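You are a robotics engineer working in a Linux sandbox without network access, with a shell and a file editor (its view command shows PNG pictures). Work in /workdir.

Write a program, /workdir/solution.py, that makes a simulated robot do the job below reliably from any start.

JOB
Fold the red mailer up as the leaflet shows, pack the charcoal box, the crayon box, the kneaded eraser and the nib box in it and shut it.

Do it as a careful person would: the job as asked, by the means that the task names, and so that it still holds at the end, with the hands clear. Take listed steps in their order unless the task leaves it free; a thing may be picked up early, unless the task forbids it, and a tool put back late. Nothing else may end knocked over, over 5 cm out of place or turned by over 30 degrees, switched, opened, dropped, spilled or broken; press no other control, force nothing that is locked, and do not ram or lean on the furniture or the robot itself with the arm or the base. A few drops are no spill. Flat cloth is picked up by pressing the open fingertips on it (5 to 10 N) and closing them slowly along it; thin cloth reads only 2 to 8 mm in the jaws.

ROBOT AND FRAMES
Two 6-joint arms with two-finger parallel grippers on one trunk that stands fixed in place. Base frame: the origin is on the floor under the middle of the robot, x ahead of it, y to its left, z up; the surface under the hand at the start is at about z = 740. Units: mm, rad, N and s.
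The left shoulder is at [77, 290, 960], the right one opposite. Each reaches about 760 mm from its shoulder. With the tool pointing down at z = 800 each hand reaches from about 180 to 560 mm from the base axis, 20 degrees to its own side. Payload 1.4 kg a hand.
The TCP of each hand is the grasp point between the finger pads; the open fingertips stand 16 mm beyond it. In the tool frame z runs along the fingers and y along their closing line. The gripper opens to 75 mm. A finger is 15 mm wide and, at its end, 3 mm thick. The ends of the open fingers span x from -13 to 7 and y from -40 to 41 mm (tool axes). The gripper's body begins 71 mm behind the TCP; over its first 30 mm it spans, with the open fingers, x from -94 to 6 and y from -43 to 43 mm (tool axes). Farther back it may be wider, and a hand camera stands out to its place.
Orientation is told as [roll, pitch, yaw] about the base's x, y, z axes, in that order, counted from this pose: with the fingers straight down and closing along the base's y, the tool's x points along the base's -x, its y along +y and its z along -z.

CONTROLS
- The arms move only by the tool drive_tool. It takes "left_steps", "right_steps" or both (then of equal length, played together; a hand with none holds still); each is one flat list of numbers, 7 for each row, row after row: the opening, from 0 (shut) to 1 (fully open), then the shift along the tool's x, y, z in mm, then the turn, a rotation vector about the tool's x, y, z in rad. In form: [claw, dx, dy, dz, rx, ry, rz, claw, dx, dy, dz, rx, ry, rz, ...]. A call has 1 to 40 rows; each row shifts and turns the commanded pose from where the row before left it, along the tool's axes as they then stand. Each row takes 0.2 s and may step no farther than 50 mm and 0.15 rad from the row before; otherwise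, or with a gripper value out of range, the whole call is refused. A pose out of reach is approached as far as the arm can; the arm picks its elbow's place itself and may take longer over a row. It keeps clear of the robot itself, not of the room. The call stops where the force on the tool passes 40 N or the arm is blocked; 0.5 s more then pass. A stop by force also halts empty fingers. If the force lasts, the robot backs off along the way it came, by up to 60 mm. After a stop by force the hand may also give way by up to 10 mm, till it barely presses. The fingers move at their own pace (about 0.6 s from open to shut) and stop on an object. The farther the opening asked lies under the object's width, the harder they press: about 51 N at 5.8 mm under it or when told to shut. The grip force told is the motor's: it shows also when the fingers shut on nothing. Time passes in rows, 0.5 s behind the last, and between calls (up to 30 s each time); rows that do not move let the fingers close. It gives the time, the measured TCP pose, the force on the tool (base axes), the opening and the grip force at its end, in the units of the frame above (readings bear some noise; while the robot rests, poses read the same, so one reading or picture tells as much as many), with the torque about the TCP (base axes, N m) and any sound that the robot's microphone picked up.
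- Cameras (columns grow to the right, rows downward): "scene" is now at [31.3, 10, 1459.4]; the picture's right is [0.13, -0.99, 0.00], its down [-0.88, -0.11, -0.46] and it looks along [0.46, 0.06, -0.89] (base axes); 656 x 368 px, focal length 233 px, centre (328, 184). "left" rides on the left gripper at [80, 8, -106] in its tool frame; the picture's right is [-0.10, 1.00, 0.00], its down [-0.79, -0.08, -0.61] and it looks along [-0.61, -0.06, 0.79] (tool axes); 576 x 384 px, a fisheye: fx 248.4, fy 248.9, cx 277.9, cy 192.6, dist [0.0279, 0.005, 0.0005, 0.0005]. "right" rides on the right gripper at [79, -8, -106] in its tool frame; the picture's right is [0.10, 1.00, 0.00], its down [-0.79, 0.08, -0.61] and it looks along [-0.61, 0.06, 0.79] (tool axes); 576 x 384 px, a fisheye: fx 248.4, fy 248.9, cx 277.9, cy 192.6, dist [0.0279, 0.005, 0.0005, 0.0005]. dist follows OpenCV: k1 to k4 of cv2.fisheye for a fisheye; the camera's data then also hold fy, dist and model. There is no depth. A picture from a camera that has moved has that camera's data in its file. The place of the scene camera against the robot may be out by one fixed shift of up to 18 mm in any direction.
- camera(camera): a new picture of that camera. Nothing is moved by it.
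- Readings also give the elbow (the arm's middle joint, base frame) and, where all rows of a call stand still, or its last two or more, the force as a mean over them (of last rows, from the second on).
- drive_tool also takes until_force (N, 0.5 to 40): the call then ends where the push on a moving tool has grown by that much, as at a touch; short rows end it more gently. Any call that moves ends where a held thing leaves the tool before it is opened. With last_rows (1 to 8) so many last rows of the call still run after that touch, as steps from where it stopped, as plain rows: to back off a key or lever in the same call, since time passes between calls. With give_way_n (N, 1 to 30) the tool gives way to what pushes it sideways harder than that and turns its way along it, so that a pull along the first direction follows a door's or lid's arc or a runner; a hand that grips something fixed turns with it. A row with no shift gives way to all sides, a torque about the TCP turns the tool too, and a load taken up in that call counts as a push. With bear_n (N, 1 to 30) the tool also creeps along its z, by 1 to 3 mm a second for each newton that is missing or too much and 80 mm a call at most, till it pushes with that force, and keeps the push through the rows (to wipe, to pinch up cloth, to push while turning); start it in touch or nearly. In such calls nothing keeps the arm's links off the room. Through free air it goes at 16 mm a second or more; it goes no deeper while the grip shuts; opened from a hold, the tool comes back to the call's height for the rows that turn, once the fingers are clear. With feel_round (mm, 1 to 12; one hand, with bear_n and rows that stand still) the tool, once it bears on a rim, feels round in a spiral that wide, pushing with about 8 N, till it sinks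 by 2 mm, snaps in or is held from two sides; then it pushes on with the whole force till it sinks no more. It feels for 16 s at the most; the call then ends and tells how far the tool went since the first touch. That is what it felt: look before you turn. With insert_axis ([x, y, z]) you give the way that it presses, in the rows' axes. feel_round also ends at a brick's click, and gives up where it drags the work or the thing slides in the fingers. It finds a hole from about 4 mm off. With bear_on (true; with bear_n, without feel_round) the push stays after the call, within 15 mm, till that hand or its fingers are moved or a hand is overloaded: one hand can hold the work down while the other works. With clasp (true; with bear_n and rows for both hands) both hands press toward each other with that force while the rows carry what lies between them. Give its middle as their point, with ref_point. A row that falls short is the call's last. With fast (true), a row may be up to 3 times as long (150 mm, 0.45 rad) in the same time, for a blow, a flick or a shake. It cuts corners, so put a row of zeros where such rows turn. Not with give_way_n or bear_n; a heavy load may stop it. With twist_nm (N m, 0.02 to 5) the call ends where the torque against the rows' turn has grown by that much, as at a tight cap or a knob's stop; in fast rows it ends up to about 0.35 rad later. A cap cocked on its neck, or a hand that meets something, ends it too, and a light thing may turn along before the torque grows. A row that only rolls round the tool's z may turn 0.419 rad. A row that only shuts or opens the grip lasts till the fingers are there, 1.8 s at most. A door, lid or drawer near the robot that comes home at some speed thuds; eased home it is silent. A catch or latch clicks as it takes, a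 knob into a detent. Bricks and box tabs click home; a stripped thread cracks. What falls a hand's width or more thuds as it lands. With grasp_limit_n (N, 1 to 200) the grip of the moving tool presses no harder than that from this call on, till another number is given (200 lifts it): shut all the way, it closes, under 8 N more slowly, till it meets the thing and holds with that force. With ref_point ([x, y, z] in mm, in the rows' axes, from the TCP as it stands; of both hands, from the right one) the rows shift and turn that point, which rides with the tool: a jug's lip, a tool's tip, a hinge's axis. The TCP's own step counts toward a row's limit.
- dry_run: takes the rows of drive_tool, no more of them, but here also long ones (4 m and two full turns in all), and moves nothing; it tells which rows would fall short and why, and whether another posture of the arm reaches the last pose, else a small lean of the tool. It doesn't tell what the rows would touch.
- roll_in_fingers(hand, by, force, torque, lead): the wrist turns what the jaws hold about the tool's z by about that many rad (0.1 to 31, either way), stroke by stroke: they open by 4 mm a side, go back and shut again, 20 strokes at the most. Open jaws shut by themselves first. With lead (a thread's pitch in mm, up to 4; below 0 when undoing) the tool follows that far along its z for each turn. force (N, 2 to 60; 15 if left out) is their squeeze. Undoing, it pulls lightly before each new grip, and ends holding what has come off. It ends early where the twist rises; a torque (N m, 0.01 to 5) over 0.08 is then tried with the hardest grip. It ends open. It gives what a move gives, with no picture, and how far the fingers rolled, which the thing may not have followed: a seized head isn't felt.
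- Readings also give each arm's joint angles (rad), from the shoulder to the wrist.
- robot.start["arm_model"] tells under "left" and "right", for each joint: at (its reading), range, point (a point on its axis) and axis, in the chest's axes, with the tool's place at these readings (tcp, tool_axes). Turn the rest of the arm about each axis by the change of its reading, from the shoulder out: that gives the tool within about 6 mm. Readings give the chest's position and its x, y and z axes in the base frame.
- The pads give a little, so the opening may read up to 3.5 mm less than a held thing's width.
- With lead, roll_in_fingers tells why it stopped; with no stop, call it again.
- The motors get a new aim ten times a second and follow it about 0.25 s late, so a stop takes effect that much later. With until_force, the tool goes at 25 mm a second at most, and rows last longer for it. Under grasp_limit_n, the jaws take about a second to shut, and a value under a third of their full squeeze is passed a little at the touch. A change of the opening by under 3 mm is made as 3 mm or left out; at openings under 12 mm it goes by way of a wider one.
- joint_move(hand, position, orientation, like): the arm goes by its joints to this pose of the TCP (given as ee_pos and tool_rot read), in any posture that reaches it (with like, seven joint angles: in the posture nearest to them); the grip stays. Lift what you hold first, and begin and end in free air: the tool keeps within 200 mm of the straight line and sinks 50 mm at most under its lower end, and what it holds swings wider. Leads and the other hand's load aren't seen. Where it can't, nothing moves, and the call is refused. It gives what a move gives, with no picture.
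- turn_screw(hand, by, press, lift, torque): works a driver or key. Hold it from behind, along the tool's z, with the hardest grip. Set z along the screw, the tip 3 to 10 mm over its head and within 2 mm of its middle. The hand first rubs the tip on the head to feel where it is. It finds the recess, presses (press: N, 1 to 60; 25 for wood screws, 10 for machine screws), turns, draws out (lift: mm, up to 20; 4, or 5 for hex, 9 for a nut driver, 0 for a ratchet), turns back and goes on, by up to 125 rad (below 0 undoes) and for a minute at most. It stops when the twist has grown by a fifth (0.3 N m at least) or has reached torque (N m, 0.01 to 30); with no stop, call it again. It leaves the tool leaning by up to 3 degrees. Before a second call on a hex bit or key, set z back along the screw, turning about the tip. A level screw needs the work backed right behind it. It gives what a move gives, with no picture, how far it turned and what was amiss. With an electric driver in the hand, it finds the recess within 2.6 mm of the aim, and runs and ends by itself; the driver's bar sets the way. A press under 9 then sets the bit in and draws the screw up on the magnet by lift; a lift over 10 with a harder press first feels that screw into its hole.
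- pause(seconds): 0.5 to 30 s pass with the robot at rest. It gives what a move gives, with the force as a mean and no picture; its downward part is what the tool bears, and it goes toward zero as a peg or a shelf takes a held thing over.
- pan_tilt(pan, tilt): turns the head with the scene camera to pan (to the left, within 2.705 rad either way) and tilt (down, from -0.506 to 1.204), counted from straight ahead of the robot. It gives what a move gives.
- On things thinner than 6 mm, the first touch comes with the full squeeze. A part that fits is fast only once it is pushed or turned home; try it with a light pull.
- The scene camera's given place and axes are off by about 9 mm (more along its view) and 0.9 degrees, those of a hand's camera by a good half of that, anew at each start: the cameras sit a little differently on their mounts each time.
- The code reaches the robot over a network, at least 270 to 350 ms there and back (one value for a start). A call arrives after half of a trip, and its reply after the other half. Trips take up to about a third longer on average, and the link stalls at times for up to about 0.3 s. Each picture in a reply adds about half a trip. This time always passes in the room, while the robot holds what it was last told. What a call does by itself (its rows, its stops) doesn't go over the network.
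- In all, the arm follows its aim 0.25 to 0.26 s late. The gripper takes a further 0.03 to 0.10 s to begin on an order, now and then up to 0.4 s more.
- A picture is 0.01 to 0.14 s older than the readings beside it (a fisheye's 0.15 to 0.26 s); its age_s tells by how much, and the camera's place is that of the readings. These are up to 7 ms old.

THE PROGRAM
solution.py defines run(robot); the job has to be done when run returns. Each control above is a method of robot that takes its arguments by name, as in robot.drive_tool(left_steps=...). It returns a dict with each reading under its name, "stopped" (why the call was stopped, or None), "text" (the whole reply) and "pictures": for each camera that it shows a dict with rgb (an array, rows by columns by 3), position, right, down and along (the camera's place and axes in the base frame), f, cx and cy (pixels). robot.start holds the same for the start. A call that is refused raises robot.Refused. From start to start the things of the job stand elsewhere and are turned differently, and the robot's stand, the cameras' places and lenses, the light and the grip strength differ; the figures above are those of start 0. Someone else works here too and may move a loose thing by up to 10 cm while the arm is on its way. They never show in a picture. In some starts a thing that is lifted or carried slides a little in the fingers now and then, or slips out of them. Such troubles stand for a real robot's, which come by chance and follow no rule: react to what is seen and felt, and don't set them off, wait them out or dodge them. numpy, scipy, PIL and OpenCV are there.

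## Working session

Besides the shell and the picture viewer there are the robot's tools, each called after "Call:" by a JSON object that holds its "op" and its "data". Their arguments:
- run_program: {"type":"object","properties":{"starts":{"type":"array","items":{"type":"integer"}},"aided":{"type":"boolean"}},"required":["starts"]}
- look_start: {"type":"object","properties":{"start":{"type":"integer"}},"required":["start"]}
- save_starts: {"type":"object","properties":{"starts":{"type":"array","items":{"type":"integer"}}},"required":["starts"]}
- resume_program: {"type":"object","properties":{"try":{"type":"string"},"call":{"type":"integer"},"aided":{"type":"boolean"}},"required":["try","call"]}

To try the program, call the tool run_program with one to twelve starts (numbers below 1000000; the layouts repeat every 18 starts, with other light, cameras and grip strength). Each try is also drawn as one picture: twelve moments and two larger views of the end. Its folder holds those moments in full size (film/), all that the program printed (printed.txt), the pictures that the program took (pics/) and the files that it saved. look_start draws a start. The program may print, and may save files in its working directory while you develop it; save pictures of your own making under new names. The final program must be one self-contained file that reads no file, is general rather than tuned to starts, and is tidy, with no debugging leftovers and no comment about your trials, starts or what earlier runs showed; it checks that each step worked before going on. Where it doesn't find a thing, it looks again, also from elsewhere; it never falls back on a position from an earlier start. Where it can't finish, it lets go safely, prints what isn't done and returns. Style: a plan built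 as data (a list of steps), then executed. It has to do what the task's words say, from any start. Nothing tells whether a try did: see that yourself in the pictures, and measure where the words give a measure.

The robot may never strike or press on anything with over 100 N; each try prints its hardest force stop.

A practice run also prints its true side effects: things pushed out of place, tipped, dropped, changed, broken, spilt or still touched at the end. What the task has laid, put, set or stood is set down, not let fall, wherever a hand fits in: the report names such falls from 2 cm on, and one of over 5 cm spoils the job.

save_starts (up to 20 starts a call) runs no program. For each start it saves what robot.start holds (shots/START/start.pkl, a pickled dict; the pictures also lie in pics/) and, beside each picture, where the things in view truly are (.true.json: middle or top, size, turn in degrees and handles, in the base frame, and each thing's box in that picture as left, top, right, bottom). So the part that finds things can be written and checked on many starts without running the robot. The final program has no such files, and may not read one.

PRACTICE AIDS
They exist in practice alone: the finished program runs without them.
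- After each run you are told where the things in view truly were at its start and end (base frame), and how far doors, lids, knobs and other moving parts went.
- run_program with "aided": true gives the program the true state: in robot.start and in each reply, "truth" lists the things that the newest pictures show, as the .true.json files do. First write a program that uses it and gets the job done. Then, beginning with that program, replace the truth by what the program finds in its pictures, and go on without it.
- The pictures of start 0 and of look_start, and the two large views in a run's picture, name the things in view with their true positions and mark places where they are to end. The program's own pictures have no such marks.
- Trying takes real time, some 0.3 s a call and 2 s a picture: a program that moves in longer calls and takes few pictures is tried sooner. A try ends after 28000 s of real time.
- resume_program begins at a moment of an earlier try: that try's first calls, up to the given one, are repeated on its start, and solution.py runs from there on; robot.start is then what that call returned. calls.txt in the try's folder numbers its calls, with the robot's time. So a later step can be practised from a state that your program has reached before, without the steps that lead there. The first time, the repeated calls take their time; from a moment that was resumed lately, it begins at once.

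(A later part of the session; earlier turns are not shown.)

View /workdir/pics/t.png

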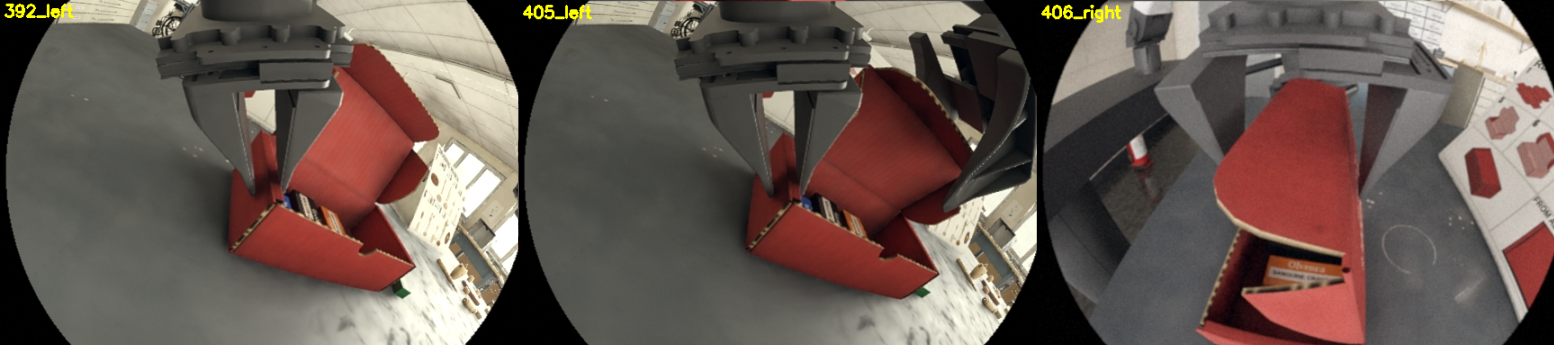

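```bash
cd /workdir && ls && cat go.sh && wc -l src/*.py && cat src/kin.py src/cam.py src/model.py
```

```text
build.sh
geo0.py
go.sh
out.sh
pics
runs
shots
solution.py
src
start0
tools
#!/bin/bash
# go.sh main.py [run call]
cd /workdir; python tools/res.py $2 $3; ./build.sh kin.py cam.py model.py calib.py shape.py arm.py flap.py job.py $(cd src; ls walls.py sides.py lid.py items.py 2>/dev/null) dev.py cal1.py res.py devjob.py $1 && python tools/check.py
  145 src/arm.py
    2 src/cal1.py
  131 src/calib.py
   32 src/cam.py
   37 src/dev.py
   51 src/devjob.py
   47 src/exp1.py
   42 src/exp2.py
   63 src/exp3.py
   80 src/flap.py
  109 src/items.py
   75 src/job.py
  101 src/kin.py
  111 src/lid.py
   43 src/m1.py
   56 src/m2.py
   13 src/m3.py
   10 src/m4.py
   11 src/m5.py
    2 src/m6.py
   78 src/model.py
    2 src/res.py
   30 src/shape.py
  144 src/sides.py
  142 src/walls.py
 1557 total
import re
from itertools import product

import numpy as np
import cv2
from scipy.ndimage import gaussian_filter1d
from scipy.spatial.transform import Rotation as Rot

HANDS = ('left', 'right')
SIDE = {'left': 1.0, 'right': -1.0}
DOWN = np.diag([-1.0, 1.0, -1.0])
EX, EY, EZ = np.eye(3)
UPPER, FORE, FORE_BEND, WRIST, PALM, CRANK = 264.0, 252.2, 0.2402, 74.0, 166.3, 44.0
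Q_LOW = np.array([-2.58, -1.53, 0.04, -1.53, 0.04, -2.05])
Q_HIGH = np.array([3.01, 2.05, 3.05, 1.53, 3.10, 2.05])


def unit(v):
    v = np.asarray(v, float)
    return v / np.linalg.norm(v)


def turn(v):
    return cv2.Rodrigues(np.asarray(v, float))[0]


def rotvec(R):
    return Rot.from_matrix(R).as_rotvec()


def pose(R=None, p=(0, 0, 0)):
    T = np.eye(4)
    if R is not None:
        T[:3, :3] = R
    T[:3, 3] = p
    return T


def inv(T):
    return pose(T[:3, :3].T, -T[:3, :3].T @ T[:3, 3])


def apply(T, points):
    return np.asarray(points, float) @ T[:3, :3].T + T[:3, 3]


def read_pose(reply, hand):
    return pose(Rot.from_euler('xyz', reply[hand + '_tool_rot']).as_matrix() @ DOWN, reply[hand + '_ee_pos'])


def chain(hand, q):
    """Tool pose, joint axes and points on them for six joint angles."""
    s = SIDE[hand]
    out = np.array([np.cos(q[0]), -s * np.sin(q[0]), 0.0])
    n = np.array([-out[1], out[0], 0.0])

    def way(a):
        return np.sin(a) * out + np.cos(a) * EZ
    foot = np.array([60.0, 300.0 * s, 960.0])
    shoulder = foot + 20.0 * out
    elbow = shoulder + UPPER * way(q[1])
    wrist = elbow + FORE * way(q[1] + q[2] - FORE_BEND)
    pitch = q[1] + q[2] + q[3]
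    d, a = way(pitch), way(pitch - np.pi / 2)
    knuckle = wrist + WRIST * d
    R = turn(s * a * (q[4] - np.pi / 2)) @ np.column_stack([-a, n, d]) @ turn(-s * q[5] * EZ)
    T = pose(R, knuckle + PALM * R[:, 2] + CRANK * R[:, 0])
    axes = np.array([-s * EZ, n, n, n, s * a, -s * R[:, 2]])
    return T, axes, np.array([foot, shoulder, elbow, wrist, knuckle, knuckle])


def forward(hand, q):
    return chain(hand, q)[0]


def jacobian(hand, q):
    T, axes, points = chain(hand, q)
    return np.vstack([np.cross(axes, T[:3, 3] - points).T, axes.T])


def joints(hand, T):
    """Joint angles for a tool pose and how far (rad) they are from the nearest limit."""
    s = SIDE[hand]
    R = T[:3, :3]
    k = T[:3, 3] - PALM * R[:, 2] - CRANK * R[:, 0] - np.array([60.0, 300.0 * s, 960.0])
    out = unit([k[0], k[1], 0.0])
    n = np.array([-out[1], out[0], 0.0])
    pitch = np.arctan2(R[:, 2] @ out, R[2, 2]) % (2 * np.pi)
    d = np.sin(pitch) * out + np.cos(pitch) * EZ
    a = -np.cos(pitch) * out + np.sin(pitch) * EZ
    swing = np.arcsin(np.clip(R[:, 2] @ n, -1, 1))
    rest = (turn(a * swing) @ np.column_stack([-a, n, d])).T @ R
    w = k - WRIST * d - 20.0 * out
    r = np.linalg.norm(w)
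    c = (r * r - UPPER ** 2 - FORE ** 2) / (2 * UPPER * FORE)
    bend = np.arccos(np.clip(c, -1, 1))
    q1 = np.arctan2(w @ out, w[2]) - np.arctan2(FORE * np.sin(bend), UPPER + FORE * np.cos(bend))
    q2 = bend + FORE_BEND
    q = np.array([-s * np.arctan2(out[1], out[0]), q1, q2, pitch - q1 - q2,
                  np.pi / 2 + s * swing, -s * np.arctan2(rest[1, 0], rest[0, 0])])
    return q, min((q - Q_LOW).min(), (Q_HIGH - q).min(), (UPPER + FORE - 8.0 - r) / 200.0)
def camera_pose(picture):
    u, _, vt = np.linalg.svd(np.column_stack([picture['right'], picture['down'], picture['along']]))
    return pose(u @ vt, picture['position'])


def project(picture, p):
    """Pixels of points that are given in the camera's own axes."""
    r = np.maximum(np.hypot(p[..., 0], p[..., 1]), 1e-9)
    if 'dist' in picture:
        t = np.arctan2(r, p[..., 2])
        k, t2 = picture['dist'], t * t
        scale = t * (1 + t2 * (k[0] + t2 * (k[1] + t2 * (k[2] + t2 * k[3])))) / r
    else:
        scale = 1.0 / np.maximum(p[..., 2], 1e-3)
    return np.stack([picture['cx'] - 0.5 + picture['f'] * scale * p[..., 0],
                     picture['cy'] - 0.5 + picture.get('fy', picture['f']) * scale * p[..., 1]], -1)


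def rays(picture, pixels):
    """Unit directions, in the camera's own axes, of pixels."""
    pixels = np.asarray(pixels, float)
    x = (pixels[..., 0] + 0.5 - picture['cx']) / picture['f']
    y = (pixels[..., 1] + 0.5 - picture['cy']) / picture.get('fy', picture['f'])
    d = np.maximum(np.hypot(x, y), 1e-9)
    if 'dist' in picture:
        t, k = d.copy(), picture['dist']
        for _ in range(8):
            t2 = t * t
            t = d / (1 + t2 * (k[0] + t2 * (k[1] + t2 * (k[2] + t2 * k[3]))))
    else:
        t = np.arctan(d)
    return np.stack([x / d * np.sin(t), y / d * np.sin(t), np.cos(t)], -1)
TABLE, CARD = 740.0, 3.0


def mirrored(half):
    return half + [(-x, y) for x, y in half[::-1]]


def blank():
    """The mailer's panels, flat: name -> parent, point on the crease, crease axis, outline."""
    panels = {
        'floor': (None, (0, 0), EX, mirrored([(98.2, -51.6), (98.2, 51.6)])),
        'front': ('floor', (0, -51.6), -EX,
                  mirrored([(4, -93.6), (9, -97.5), (10.5, -103.7), (94.8, -103.7), (94.8, -51.6)])),
        'back': ('floor', (0, 51.6), EX, mirrored([(94.8, 51.6), (94.8, 104.5)])),
        'lid': ('back', (0, 104.5), EX, mirrored([(86.9, 104.5), (86.9, 203.8)])),
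        'tuck': ('lid', (0, 203.8), EX,
                 mirrored([(82.3, 203.8), (81.6, 232.0), (77.5, 241.0), (69.5, 247.3), (60.0, 249.4)])),
    }
    ear = [(94.8, 54.7), (138.0, 54.7), (141.5, 58.0), (141.5, 85.9), (115.4, 100.8), (94.8, 101.5)]
    for tag, s in (('L', -1), ('R', 1)):
        for name, parent, crease, outline in (
                ('front ear', 'front', 94.8, [(x, -y) for x, y in ear[::-1]]),
                ('back ear', 'back', 94.8, ear),
                ('outer', 'floor', 98.2, [(98.2, -52.6), (151.2, -52.6), (151.2, 52.6), (98.2, 52.6)]),
                ('top', 'outer ' + tag, 151.2, [(151.2, -48.8), (158.2, -48.6), (158.2, 48.6), (151.2, 48.8)]),
                ('inner', 'top ' + tag, 158.2, [(158.2, -48.6), (207.9, -45.5), (207.9, 45.5), (158.2, 48.6)]),
                ('wing', 'lid', 86.9, [(86.9, 107.5), (99.3, 109.6), (113.4, 121.4), (130.0, 147.4),
                                       (130.0, 181.0), (86.9, 196.4)])):
            panels[name + ' ' + tag] = (parent, (s * crease, 0), -s * EY, [(s * x, y) for x, y in outline[::s]])
    return {name: (parent, np.array([*at, 0.0]), axis, np.array([(x, y, 0.0) for x, y in outline]))
            for name, (parent, at, axis, outline) in panels.items()}


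PANELS = blank()


def frames(angles):
    """Each panel's flat coordinates -> the box's axes (origin on the table), for crease angles in degrees."""
    out = {}
    for name, (parent, at, axis, _) in PANELS.items():
        if parent is None:
            out[name] = pose(None, (0, 0, CARD / 2))
        else:
            R = turn(axis * np.radians(angles.get(name, 0.0)))
            out[name] = out[parent] @ pose(R, at - R @ at)
    return out


def on_table(x, y, yaw):
    return pose(turn(yaw * EZ), (x, y, TABLE))


def place_of(T):
    return np.array([T[0, 3], T[1, 3], np.arctan2(T[1, 0], T[0, 0])])


def along_outline(outline, step, margin):
    """Points along a panel's outline, and the outline's direction at each."""
    points, ways = [], []
    for a, b in zip(outline, np.roll(outline, -1, 0)):
        length = np.linalg.norm(b - a)
        if length > 2 * margin:
            t = np.linspace(margin, length - margin, int(length / step) + 2)
            points.append(a + t[:, None] * (b - a) / length)
            ways.append(np.tile((b - a) / length, (len(t), 1)))
    return np.vstack(points), np.vstack(ways)


def flat_edges():
    """Points on the cut edge of the flat blank's upper face, and the edge's direction."""
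    points, ways = [np.vstack(x) for x in zip(*[along_outline(p[3], 5.0, 3.0) for p in PANELS.values()])]
    beyond = points + 5.0 * np.cross(ways, EZ)
    free = np.array([all(cv2.pointPolygonTest(p[3][:, :2].astype(np.float32), (float(x), float(y)), True) < -3.5
                         for p in PANELS.values()) for x, y, _ in beyond])
    return points[free] + CARD * EZ, ways[free]


FLAT_EDGES = flat_edges()
```

```bash
cd /workdir && cat src/arm.py src/flap.py src/job.py
```

```text
TIP = np.array([0.0, 0.0, 16.0])
LAG = np.array([4.8, 6.0, 9.0, 6.8, 7.3, 6.2]) * 1e-3
LAG_BY_LOAD = np.array([0.0, 0.85, 0.0, 2.0, 4.0, 0.0]) * 1e-3


class Trouble(Exception):
    """A step could not be done."""


class Way:
    """A waypoint: the tool's turn, where a point of it is, the jaws' opening and the force put on things there."""

    def __init__(self, R, at, opening, force=(0, 0, 0), point=TIP, torque=(0, 0, 0)):
        self.R, self.opening = R, float(opening)
        self.at, self.force, self.point, self.torque = [np.array(v, float) for v in (at, force, point, torque)]
        self.pose = pose(R, self.at - R @ self.point)

    def but(self, shift=0.0, **changes):
        kept = dict(R=self.R, at=self.at + shift, opening=self.opening, force=self.force, point=self.point,
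                    torque=self.torque)
        return Way(**{**kept, **changes})

    def free(self, shift=0.0, **changes):
        return self.but(shift, **{'force': (0, 0, 0), 'torque': (0, 0, 0), **changes})

    def carried(self, T):
        R = T[:3, :3]
        return Way(R @ self.R, apply(T, self.at), self.opening, R @ self.force, self.point, R @ self.torque)

    def about(self, point):
        lever = self.R @ (self.point - point)
        return self.but(-lever, point=point, torque=self.torque + np.cross(lever, self.force))

    def toward(self, other, t):
        start = self.about(other.point)
        at, force, torque = [(1 - t) * getattr(start, k) + t * getattr(other, k) for k in ('at', 'force', 'torque')]
        return Way(self.R @ turn(t * rotvec(self.R.T @ other.R)), at, other.opening, force, other.point, torque)

    def rows_to(self, other, speed):
        start = self.about(other.point)
        return 1 + int(max(np.linalg.norm(other.at - start.at) / speed,
                           np.linalg.norm(rotvec(self.R.T @ other.R)) / min(0.11, 0.04 + speed / 200),
                           np.linalg.norm((other.force - self.force) * [1, 1, 0.4]) / 1.3,
                           abs(other.opening - self.opening) / 20))


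class Arm:
    """Turns true tool poses into rows for the motors, allowing for the arm's flaws and its joints' friction."""

    def __init__(self, hand, reply):
        self.hand = hand
        self.flaws = FLAW_MEAN.copy()
        self.heading = np.zeros(6)
        self.read(reply)
        self.rest(75.0)

    def read(self, reply):
        self.reading = read_pose(reply, self.hand)
        self.q = joints(self.hand, self.reading)[0]
        self.width = reply[self.hand + '_grip_width']

    def rest(self, opening):
        """Takes the place that was read as the one commanded."""
        self.command, self.aim = self.reading, self.q
        self.goal = self.here(opening)

    def trail(self):
        return joints(self.hand, self.command)[0] - self.q

    def load(self):
        return gravity(self.hand, self.q) - STIFFNESS * self.trail()

    def now(self):
        return true_pose(self.hand, self.flaws, self.q, self.load())

    def here(self, opening, point=TIP):
        T = self.now()
        return Way(T[:3, :3], apply(T, point), opening, point=point)

    def felt(self, point=TIP):
        """The force that a point of the tool puts on what it touches, from how far the joints trail."""
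        J = jacobian(self.hand, self.q)
        J = (J[:3] + np.cross(J[3:].T, self.reading[:3, :3] @ point).T) / 1e3
        friction = LAG + LAG_BY_LOAD * np.abs(self.load())
        return np.linalg.lstsq((J / (STIFFNESS * friction)).T, self.trail() / friction - 0.8 * self.heading,
                               rcond=None)[0]

    def solve(self, way):
        """Motor angles that truly give this waypoint, their room to the limits, and the lead the command needs."""
        wrench = np.r_[way.force, way.about(np.zeros(3)).torque] / 1e3
        q, room = joints(self.hand, way.pose)
        for _ in range(3):
            push, weight = jacobian(self.hand, q).T @ wrench, gravity(self.hand, q)
            lead = push / STIFFNESS + self.heading * (LAG + LAG_BY_LOAD * np.abs(weight - push))
            truly = true_pose(self.hand, self.flaws, q, weight - STIFFNESS * lead)
            q, room = joints(self.hand, way.pose @ inv(truly) @ forward(self.hand, q))
        return q, room, lead

    def row(self, way):
        q, room, _ = self.solve(way)
        if room < -0.01:
            raise Trouble('the %s hand cannot reach %s' % (self.hand, way.at.round()))
        self.heading = np.clip(self.heading + (q - self.aim) / 0.003, -1, 1)
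        self.aim, _, lead = self.solve(way)
        command = forward(self.hand, self.aim + lead)
        step = inv(self.command) @ command
        shift, spin = step[:3, 3], rotvec(step[:3, :3])
        share = 1 / max(1.0, np.linalg.norm(shift) / 49.0, np.linalg.norm(spin) / 0.148)
        self.command, self.goal = self.command @ pose(turn(share * spin), share * shift), way
        return [min(1.0, max(0.0, way.opening / 75.0)), *(share * shift), *(share * spin)]


class Rig:
    """Both arms, driven together along waypoints."""

    def __init__(self, robot):
        self.robot = robot
        self.arms = {hand: Arm(hand, robot.start) for hand in HANDS}
        self.heard, self.carrying = '', None

    def move(self, paths, speed=25.0, frame=np.eye(4), **options):
        """Takes each hand through its waypoints, the n-th ones together; speed is in mm a row."""
        last, rows = {hand: self.arms[hand].goal for hand in paths}, []
        for k in range(max(map(len, paths.values()))):
            ahead = {hand: path[min(k, len(path) - 1)].carried(frame) for hand, path in paths.items()}
            n = max(last[hand].rows_to(ahead[hand], speed) for hand in paths)
            rows += [{hand: last[hand].toward(ahead[hand], (i + 1) / n) for hand in paths} for i in range(n)]
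            last = ahead
        while rows:
            steps = {hand + '_steps': [float(x) for row in rows[:40] for x in self.arms[hand].row(row[hand])]
                     for hand in paths}
            reply = self.robot.drive_tool(**steps, **options)
            self.heard += reply['text']
            for arm in self.arms.values():
                arm.read(reply)
            why = reply['stopped'] or ('out of reach' if 'out of reach' in reply['text'] else '')
            idle = {hand: [arm.goal] for hand, arm in self.arms.items() if hand not in paths and arm.goal.force.any()}
            for arm in self.arms.values() if why else ():
                arm.rest(arm.goal.opening)
            if why and (self.carrying or 'left the tool' not in why):
                raise Trouble('a move was cut short: ' + why)
            if why and idle:
                self.move(idle)
            row = re.search(r'row (\d+)', why)
            rows = rows[max(1, int(row.group(1))) if row else 40:]
CORNER = TIP + 6.0 * EX
MIDDLE = np.array([0.0, 35.0, 0.0])
PINCH_ANGLE = 45.0


def swung(a, b, degrees):
    return np.cos(np.radians(degrees)) * np.asarray(a) + np.sin(np.radians(degrees)) * np.asarray(b)


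def tool(back, camera, lean=0.0):
    """Tool axes with the wrist toward back, then leaned toward the side that the camera is on."""
    z = -swung(back, camera, lean)
    y = unit(np.cross(z, camera))
    return np.column_stack([np.cross(y, z), y, z])


def fingertip(R, toward, opening, outside=0.0):
    """The tool point at the corner of the finger that lies toward a direction."""
    return CORNER + (opening / 2 + outside) * np.sign(R[:, 1] @ toward) * EY


def ease(hand, T):
    """How well an arm holds a pose: the room in its joints, and between its wrist and the stand's plate."""
    q, room = joints(hand, T)
    _, axes, at = chain(hand, q)
    balls = np.array([at[3], (at[2] + at[3]) / 2, at[4] + 60 * SIDE[hand] * axes[4], at[4], apply(T, (85, 0, -120))])
    gap = np.hypot(np.maximum(balls[:, 0] - 150, 0), np.maximum(np.abs(balls[:, 2] - 872) - 23, 0))
    return min(room, (gap - [52, 46, 46, 36, 27]).min() / 100)


def placed(x, y, degrees):
    """The box's pose with the blank's middle at x, y, turned from where the lid points straight ahead."""
    return on_table(x, y, np.radians(degrees - 90)) @ pose(None, -MIDDLE)


def slide(start, end, haste=2.5):
    """Poses of the box on its way from one to another, turning about the blank's middle."""
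    a, b = apply(start, MIDDLE), apply(end, MIDDLE)
    spin = rotvec(end[:3, :3] @ start[:3, :3].T)
    count = 1 + int(max(np.linalg.norm(spin) / 0.13, np.linalg.norm(b - a) / 30))
    return [pose(turn(t * spin) @ start[:3, :3], a + min(1.0, haste * t) * (b - a)) @ pose(None, -MIDDLE)
            for t in np.linspace(0, 1, count + 1)[1:]]


class Grip:
    """A way for one hand to take a flap whose crease lies on the table."""

    def __init__(self, hand, name, hinge, length, camera, lean):
        self.hand, self.name, self.length, self.lean = hand, name, length, lean
        self.hinge, self.axis = np.array([*hinge, CARD / 2]), PANELS[name][2]
        self.out, self.camera = np.cross(EZ, self.axis), camera * self.axis

    def along(self, angle):
        return swung(self.out, EZ, angle)

    def tool(self, angle):
        return tool(self.along(angle), self.camera, self.lean)

    def way(self, angle, depth, opening=0.0, press=0.0, torque=0.0):
        lever = (self.length - depth) * self.along(angle)
        return Way(self.tool(angle), self.hinge + lever, opening, -press * EZ, CORNER,
                   torque * self.axis + press * np.cross(lever, EZ))

    def ease(self, box, angles, depth=15.0):
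        return min(ease(self.hand, box @ self.way(angle, depth).pose) for angle in angles)

    def ease_to_take(self, box):
        edge = self.hinge + self.length * self.out
        ways = [Way(self.tool(PINCH_ANGLE), edge + 15 * self.out, 0), Way(self.tool(82), edge - 25 * self.out, 0),
                Way(self.tool(90), edge + 60 * EZ, 0), Way(self.tool(128), edge - 30 * self.out + 18 * EZ, 0)]
        return min(ease(self.hand, box @ way.pose) for way in ways)


SPOTS = {'front': ([(-40, -51.6), (40, -51.6)], 52.1), 'tuck': ([(-35, 203.8), (0, 203.8), (35, 203.8)], 45.6)}


def grips(name, hands=HANDS):
    hinges, length = SPOTS[name]
    return [Grip(hand, name, hinge, length, camera, lean)
            for hand in hands for hinge in hinges for camera in (-1, 1) for lean in (0, 18, 32)]
BENCH = pose(None, (0, 0, TABLE))


def upright(camera):
    return tool(EZ, unit(np.asarray(camera) * [1, 1, 0]))


def toward_shoulder(hand, at):
    return unit([60.0 - at[0], 300.0 * SIDE[hand] - at[1], 0.0])


def easiest(options, least=0.06):
    """Of (merit, choice) pairs, the best choice."""
    merit, choice = max(options, key=lambda option: option[0], default=(-1.0, None))
    if merit < least:
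        raise Trouble('it lies out of reach')
    return choice


class Job(Rig):
    """The arms together with what is known of the mailer: its pose and its creases' angles."""

    def __init__(self, robot):
        super().__init__(robot)
        self.box, self.angles, self.rests = None, dict.fromkeys(PANELS, 0.0), {}
        self.items, self.far, self.near, self.leftmost = {}, None, None, None

    def sideways(self):
        """Where the long walls are raised: with the front wall to the right and the lid to the left."""
        return placed(min(480.0, self.far - 245), -75, 100)

    def facing(self):
        """Where the rest is done: with the front wall toward the robot."""
        return on_table(min(450.0, self.far - 215), 0, -np.pi / 2)

    def clear_height(self):
        return 50.0 if self.angles['front'] < 8 else 100.0

    def go(self, hand, *ways, speed=25.0, frame=None, **options):
        self.move({hand: ways}, speed, self.box if frame is None else frame, **options)

    def goal(self, hand):
        return self.arms[hand].goal.carried(inv(self.box))

    def where(self, hand, point=TIP):
        return apply(inv(self.box) @ self.arms[hand].now(), point)

    def travel(self, goals, height=0.0, frame=None, **options):
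        """Takes hands through the air, no lower than a height, the wrists turning joint by joint."""
        paths = {}
        for hand, ways in goals.items():
            ways = [way.carried(self.box if frame is None else frame) for way in ways]
            ends = [self.arms[hand].goal.free().about(TIP), ways[0].about(TIP)]
            a, b = [way.but(max(0.0, TABLE + height - way.at[2]) * EZ) for way in ends]
            qa, qb = [joints(hand, way.pose)[0] for way in (a, b)]
            paths[hand] = [a] + [b.but((1 - t) * (a.at - b.at), R=forward(hand, qa + t * (qb - qa))[:3, :3])
                                 for t in (0.25, 0.5, 0.75)] + [b] + ways
        self.move(paths, 40.0, **options)

    def home(self, *hands, height=110.0):
        spots = {hand: np.array([340.0, 300.0 * SIDE[hand], 160.0]) for hand in hands or HANDS}
        self.travel({hand: [Way(upright(-EX), at, 75)] for hand, at in spots.items()}, height, BENCH)

    def bent(self, name, angle):
        """Notes where a crease springs back to from an angle."""
        self.angles[name] = max(self.angles[name], 0.68 * angle - 15)

    def hold_down(self, hand, R, at, force, height=90.0):
        way = Way(R, (*at, CARD), 14, -force * EZ, fingertip(R, -EZ, 14, 2.5))
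        self.travel({hand: [way.free(70 * EZ), way.free(10 * EZ)]}, height)
        self.go(hand, way.free(-3 * EZ), way, speed=4)

    def let_up(self, hand, shift=70 * EZ):
        way = self.goal(hand)
        self.go(hand, way.free(), way.free(6 * EZ), way.free(14 * EZ), way.free(shift))
```

```bash
cd /workdir && cat src/walls.py src/sides.py
```

```text
DRAG_SPOTS = [np.array([s * x, y, CARD]) for s in (-1, 1)
              for x, y in ((116, -74), (116, 76), (126, 0), (183, 0), (106, 160), (45, 226), (60, -80))]
DRAG_PRESS, TABLE_GRIP = 8.0, 0.55


def best_drag(job, path):
    """Two spots on small panels, one for each hand, by which the blank can be slid farthest along a path."""
    options = []
    for a, b, lean in product(DRAG_SPOTS, DRAG_SPOTS, (10, 32)):
        if np.linalg.norm(a - b) < 220:
            continue
        ways = {hand: Way(tool(EZ, unit(np.cross(EZ, a - b)), lean), at, 0, point=CORNER)
                for hand, at in zip(HANDS, (a, b))}
        count, least = -1, 0.4
        for box in [job.box] + path:
            room = min(ease(hand, box @ way.pose) for hand, way in ways.items())
            if room < 0.15 or apply(box, [a, b])[:, 0].min() < job.near or (box[:3, :3] @ unit(a - b))[1] < 0.5:
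                break
            count, least = count + 1, min(least, room)
        if count > 0:
            options.append((count + least + np.linalg.norm(a - b) / 400 - lean / 300, (ways, path[:count])))
    return easiest(options)


def drag(job, goal):
    """Slides the flat blank toward a goal under the fingertips of both hands."""
    ways, path = best_drag(job, slide(job.box, goal))
    job.travel({hand: [way.but(50 * EZ), way.but(10 * EZ)] for hand, way in ways.items()}, 60)
    paths = {}
    for hand, way in ways.items():
        stops = [way.but(force=-DRAG_PRESS * EZ).carried(box) for box in [job.box] + path]
        pulls = [TABLE_GRIP * DRAG_PRESS * (b.at - a.at) / max(5.0, np.linalg.norm(b.at - a.at))
                 for a, b in zip(stops, stops[1:])]
        paths[hand] = ([stops[0].free(z * EZ) for z in (6, 2, -2)] + [stops[0]]
                       + [stop.but(force=stop.force + pull) for stop, pull in zip(stops, pulls[:1] + pulls)]
                       + [stops[-1], stops[-1].free(), stops[-1].free(8 * EZ), stops[-1].free(60 * EZ)])
    job.move(paths, 14)
    job.box = path[-1]


def pry(job, grip):
    """Tips a flat flap up by its edge while the other finger bears on the card beyond its crease."""
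    hand, wide, shut = grip.hand, grip.length + 22, grip.length - 2
    anchor = fingertip(grip.tool(90), -grip.out, grip.length + 11)

    def way(angle, opening, press=0.0, torque=0.0, push=0.0):
        return Way(grip.tool(angle), grip.hinge - 11 * grip.out + EZ, opening, -press * EZ - push * grip.out, anchor,
                   torque * grip.axis)
    job.travel({hand: [way(86.5, wide).but(50 * EZ), way(86.5, wide).but(10 * EZ)]}, 50)
    job.go(hand, way(86.5, wide).but(-3 * EZ), way(86.5, wide, 22, -300), speed=3)
    job.go(hand, *[way(86.5, shut, 22, -300, 3.5)] * 2, grasp_limit_n=16)
    job.go(hand, *[way(angle, shut, 22, min(160, 12 * (angle - 90)), 3.5)
                   for angle in (*range(88, 112, 2), 120, 127)], speed=3)
    job.note('pry', hand)
    job.bent(grip.name, 42)
    last = job.goal(hand).but(opening=70)
    job.go(hand, last, last.free(), last.free(10 * EZ), last.free(60 * EZ, R=grip.tool(100)), speed=10,
           grasp_limit_n=200)


def take(job, grip):
    """Slips one finger under a flap that stands a little off the table and pinches it."""
    hand, R = grip.hand, grip.tool(42)
    edge = grip.hinge + grip.length * grip.along(job.angles[grip.name])
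    depth = (edge[2] - 4.5) / grip.along(42)[2] + 2

    def way(shift, opening):
        return Way(R, edge - (depth - 2) * grip.along(42) + shift, opening, point=fingertip(R, grip.out, opening))
    job.travel({hand: [way(22 * grip.out + 50 * EZ, 22), way(22 * grip.out + 8 * EZ, 22)]}, 50)
    job.go(hand, way(22 * grip.out, 22), way(-3 * grip.out, 22), *[way(-3 * grip.out + EZ, 9)] * 3,
           *[way(3 * EZ, 0)] * 3, *[grip.way(42, depth)] * 2, speed=4)
    return depth


def pinched(job, hand):
    return 1.0 < job.arms[hand].width < 5.0


def let_go(job, grip, angle, depth):
    job.go(grip.hand, grip.way(angle, depth), *[grip.way(angle, depth, 30)] * 2, speed=8)
    job.go(grip.hand, grip.way(angle, -35, 30))


def pinch(job, grip, depth, height=90.0):
    """Takes a flap that stands clear of the table."""
    angle = job.angles[grip.name]
    job.travel({grip.hand: [grip.way(angle, -30, 32), grip.way(angle, -5, 32)]}, height)
    job.go(grip.hand, grip.way(angle, depth, 32), *[grip.way(angle, depth)] * 3, speed=7)


def front_grip(job):
    return easiest((min(0.4, g.ease_to_take(job.box), g.ease(job.box, (45, 90, 130), 22)) - g.lean / 300, g)
                   for g in grips('front', ['right']))


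def pry_front(job):
    pry(job, front_grip(job))


def pry_tuck(job):
    pry(job, easiest((min(0.4, g.ease_to_take(job.box)) - g.lean / 300 - abs(g.hinge[0]) / 1000, g)
                     for g in grips('tuck', ['left'])))


def lid_point(angle, radius, x=0.0):
    """A point on the outer face of the back wall and lid while they stand in one plane."""
    return np.array([x, 51.6, CARD / 2]) + radius * swung(EY, EZ, angle) - CARD / 2 * swung(EY, EZ, angle + 90)


def raise_back(job):
    nearer = -np.sign(job.box[0, 0]) * EX

    def way(angle, radius, slope, share=1.0):
        R = tool(swung(EY, EZ, slope), nearer, 15)
        return Way(R, lid_point(angle, radius), 0, share * 210 / radius * swung(EY, EZ, angle + 90),
                   fingertip(R, -EY, 0, 2.5))
    job.hold_down('right', tool(swung(-EY, EZ, 43), nearer, 15), (0, -33), 20)
    under = way(0, 215, 45, 0).but(5 * EZ)
    job.travel({'left': [under.but(50 * EZ), under.but(8 * EZ)]}, 50)
    job.go('left', under, under.but(-30 * EY), way(8, 170, 45), speed=5)
    job.go('left', way(25, 160, 42), way(45, 150, 42), way(65, 125, 45), way(85, 90, 50), way(102, 65, 50),
           way(80, 55, 45, 0.3), way(45, 55, 42, 0), way(70, 45, 42, 0), speed=14)
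    job.go('left', way(90, 45, 46, 0.7), way(110, 45, 52), way(128, 45, 56), way(145, 44, 60, 2),
           way(164, 42, 64, 2.8), speed=6)
    job.robot.pause(seconds=12)
    job.note('164', 'left')
    job.bent('back', 146)
    job.go('left', way(145, 44, 60, 0.7), way(125, 44, 54, 0.3), way(100, 44, 50, 0), way(70, 45, 45, 0),
           way(35, 90, 45, 0), speed=10)
    job.let_up('right', 80 * swung(-EY, EZ, 50))


def raise_front(job):
    grip = front_grip(job)
    depth = take(job, grip)
    if pinched(job, grip.hand):
        job.go(grip.hand, *[grip.way(angle, depth, press=2, torque=200) for angle in (60, 80, 97)], speed=6)
        job.robot.pause(seconds=4)
        job.note('97', grip.hand, grip.hand, 'scene')
        job.go(grip.hand, grip.way(76, depth), speed=6)
        job.bent('front', 100)
    let_go(job, grip, 52, depth)
HOLD_DEPTH, CARRY_ANGLE = 24.0, 72.0
WORKER, TAG = {-1: 'left', 1: 'right'}, {-1: ' L', 1: ' R'}


def leaning(s, outward, frontward):
    """Tool axes with the camera toward the box's front, the wrist leaned toward side s and toward the front."""
    return tool(swung(EZ, s * EX, outward), -EY, frontward)


def carry(job, grip, path):
    """Pinches the front wall and slides the box along a path by it."""
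    pinch(job, grip, HOLD_DEPTH)
    if not pinched(job, grip.hand):
        raise Trouble('the front wall was missed')
    way = grip.way(max(CARRY_ANGLE, job.angles['front']), HOLD_DEPTH).but(EZ)
    job.move({grip.hand: [way.carried(box) for box in [job.box] + path]}, 14)
    job.box = path[-1]


def turn_round(job):
    path = slide(job.box, job.facing(), 1.0)

    def reach(grip):
        return np.cumprod([grip.ease(box, [job.angles['front'], CARRY_ANGLE]) > 0.2 for box in [job.box] + path]).sum() - 1
    grip = easiest((reach(g) - g.lean / 100, g) for g in grips('front'))
    job.home(*[hand for hand in HANDS if hand != grip.hand])
    carry(job, grip, path[:reach(grip)])
    let_go(job, grip, job.angles['front'], HOLD_DEPTH)
    job.home(grip.hand)


def holding(s):
    return Grip(WORKER[-s], 'front', (-s * 60, -51.6), 52.1, s, 36)


def hold_front(job, s):
    """The other hand takes the front wall, sets the box straight and bears down on the upright wall."""
    grip = holding(s)
    carry(job, grip, slide(job.box, job.facing(), 1.0))
    rest = job.angles['front']
    job.go(grip.hand, grip.way(max(CARRY_ANGLE, rest), HOLD_DEPTH, press=6),
           grip.way(max(83, rest), HOLD_DEPTH, press=12, torque=100 * (rest < 80)), speed=6)
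    job.rests['front'], job.angles['front'] = rest, max(83, rest)


def fold_ear(job, s, wall):
    hand, name, back = WORKER[s], wall + ' ear' + TAG[s], wall == 'back'

    def way(angle, share=1.0, radius=31.0):
        t = back * np.interp(angle, (20, 100), (0, 1))
        T = frames({**job.angles, name: angle, 'back': (1 - t) * job.angles['back'] + t * 90})[name]
        return Way(tool(swung(EZ, -EY, 4 * back + 20 * t), -s * EX, -30),
                   apply(T, (s * (94.8 + radius), 75 if back else -75, -4)), 0,
                   share * (55 / radius * T[:3, 2] - 1.5 * t * EZ), CORNER)
    start = way(job.angles[name] - 22, 0)
    job.travel({hand: [start.but([s * 25, 0, 45]), start]}, 70)
    most = 154 if back else 143
    job.go(hand, *[way(angle) for angle in np.linspace(job.angles[name] + 15, most, 8)], *[way(most)] * 16, speed=8)
    job.angles[name] = most
    job.note('ear', hand)
    job.angles[name] = 82
    job.go(hand, way(115, 0.5), way(90, 0.1), way(60, 0), way(60, 0).but([s * 25, 0, 45]), speed=10)


def release_front(job, s):
    grip = holding(s)
    job.angles['front'] = job.rests['front']
    job.go(grip.hand, grip.way(job.angles['front'], HOLD_DEPTH, press=4), speed=6)
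    let_go(job, grip, job.angles['front'], HOLD_DEPTH)
    job.go(grip.hand, job.goal(grip.hand).but([-s * 90, -20, 20]), speed=40)


def side_way(s, outer, roll, radius, opening, outward, share=1.0):
    """The finger on the inner half of a side wall that is raised and rolled by these angles."""
    tag = TAG[s]
    T = frames({'outer' + tag: outer, 'top' + tag: roll / 2, 'inner' + tag: roll / 2})['inner' + tag]
    at = apply(T, (s * (158.2 + radius), np.interp(roll, (60, 120), (-20, -10)), -CARD / 2))
    R = leaning(s, outward, np.interp(outer, (25, 70), (0, 38)))
    point = fingertip(R, -s * EX, opening, 2.5) if radius < 50 else fingertip(R, -s * EX, opening, 4.5) - 18 * EZ
    return Way(R, at, opening, share * 110 / radius * (T[:3, 2] + s * T[:3, 0] * (roll > 110)), point)


def raise_side(job, s):
    """Tips the box to get a finger under a side wall, and folds that up."""
    hand, holder = WORKER[s], WORKER[-s]
    under = side_way(s, 6, 7, 50, 0, 45, 0)
    job.travel({hand: [under.but([s * 32, 0, 50]), under.but([s * 32, 0, 8])]}, 70)
    held, crease = job.goal(holder), pose(None, -s * 98.2 * EX)
    tipped = held.free().carried(crease @ pose(turn(-s * 0.125 * EY)) @ inv(crease))
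    job.move({hand: [under.but(s * 32 * EX)] * 3 + [under], holder: [held.free(), tipped]}, 5, job.box)
    job.move({hand: [side_way(s, 14, 14, 50, 0, 45, 0.3)], holder: [held.free(), held]}, 5, job.box)
    job.go(hand, *[side_way(s, *k) for k in ((30, 20, 50, 0, 45, 0.5), (47, 22, 34, 0, 35, 0.4), (66, 22, 35, 0, 15, 0.4),
                                             (88, 24, 36, 10, 0, 0.5))], speed=9)
    job.angles['outer' + TAG[s]] = 90
    job.note('up', hand)


def roll_in(job, s):
    """Rolls the inner wall over the ears and squeezes it, low down, till its tab drops into the slot."""
    hand, tag = WORKER[s], TAG[s]
    job.go(WORKER[-s], holding(s).way(90, HOLD_DEPTH, press=12, torque=100))
    job.go(hand, *[side_way(s, 90, *k, 0) for k in ((60, 37, 45), (95, 37, 54), (125, 37, 50), (150, 37, 38), (168, 37, 26))],
           speed=5)
    job.angles.update({'top' + tag: 78, 'inner' + tag: 102, 'front': 90, 'back': 87})
    job.note('168', hand)

    def astride(z, opening, press=0.0):
        return Way(leaning(s, 0, 38), (s * 94.7, -13, z), opening, -press * EZ, CORNER)
    job.heard = ''
    job.go(hand, *[astride(14, 16, -2).but(-3 * s * EX)] * 2, *[astride(14, 0, -2)] * 3, speed=3)
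    for opening in (8.5, 9.2, 7.8):
        job.go(hand, *[astride(15, 15)] * 2, *[astride(31, 15)] * 2, *[astride(29, opening)] * 4,
               astride(27, opening, 12), *[astride(21, opening, 17)] * 3, astride(19, opening), speed=4)
        job.note('stroke', hand)
        if 'click' in job.heard:
            break
    job.go(hand, *[astride(19, 32)] * 3, astride(72, 32).but(-5 * EY), astride(80, 32).but([s * 60, -20, 0]),
           speed=14)
    job.rests['front'] = 84
    job.note('off', hand)


def press_home(job, s):
    hand = WORKER[s]

    def way(z, press=0.0):
        return Way(leaning(s, 0, 34), (s * 92, -16, z), 0, -press * EZ, CORNER)
    job.go(hand, *[way(72)] * 3, way(62), way(53), *[way(54, 23)] * 2, speed=4)
    job.note('pressed', hand)
    job.go(hand, way(56), way(68), way(75).but([s * 60, -20, 0]))
    job.angles.update({'top' + TAG[s]: 90, 'inner' + TAG[s]: 90})
    job.rests['front'] = 88


def square_back(job, s):
    """Nudges the back wall upright from behind, so that its ears lie low enough for the side wall to roll over."""
    def way(x, y):
        return Way(tool(EZ, s * EX, 50), (s * x, y, 95), 0, point=CORNER)
    behind = apply(frames(job.angles)['lid'], (0, 145, 0))[1] + 32
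    job.travel({WORKER[s]: [way(170, -20), way(170, behind), way(113, behind)]}, 95)
    job.go(WORKER[s], way(113, 40), way(113, 40), speed=6)
    job.note('square', WORKER[s], 'scene', WORKER[s])
    job.angles['back'] = 88
    job.go(WORKER[s], way(115, 88), way(170, 90), way(170, -20))
```

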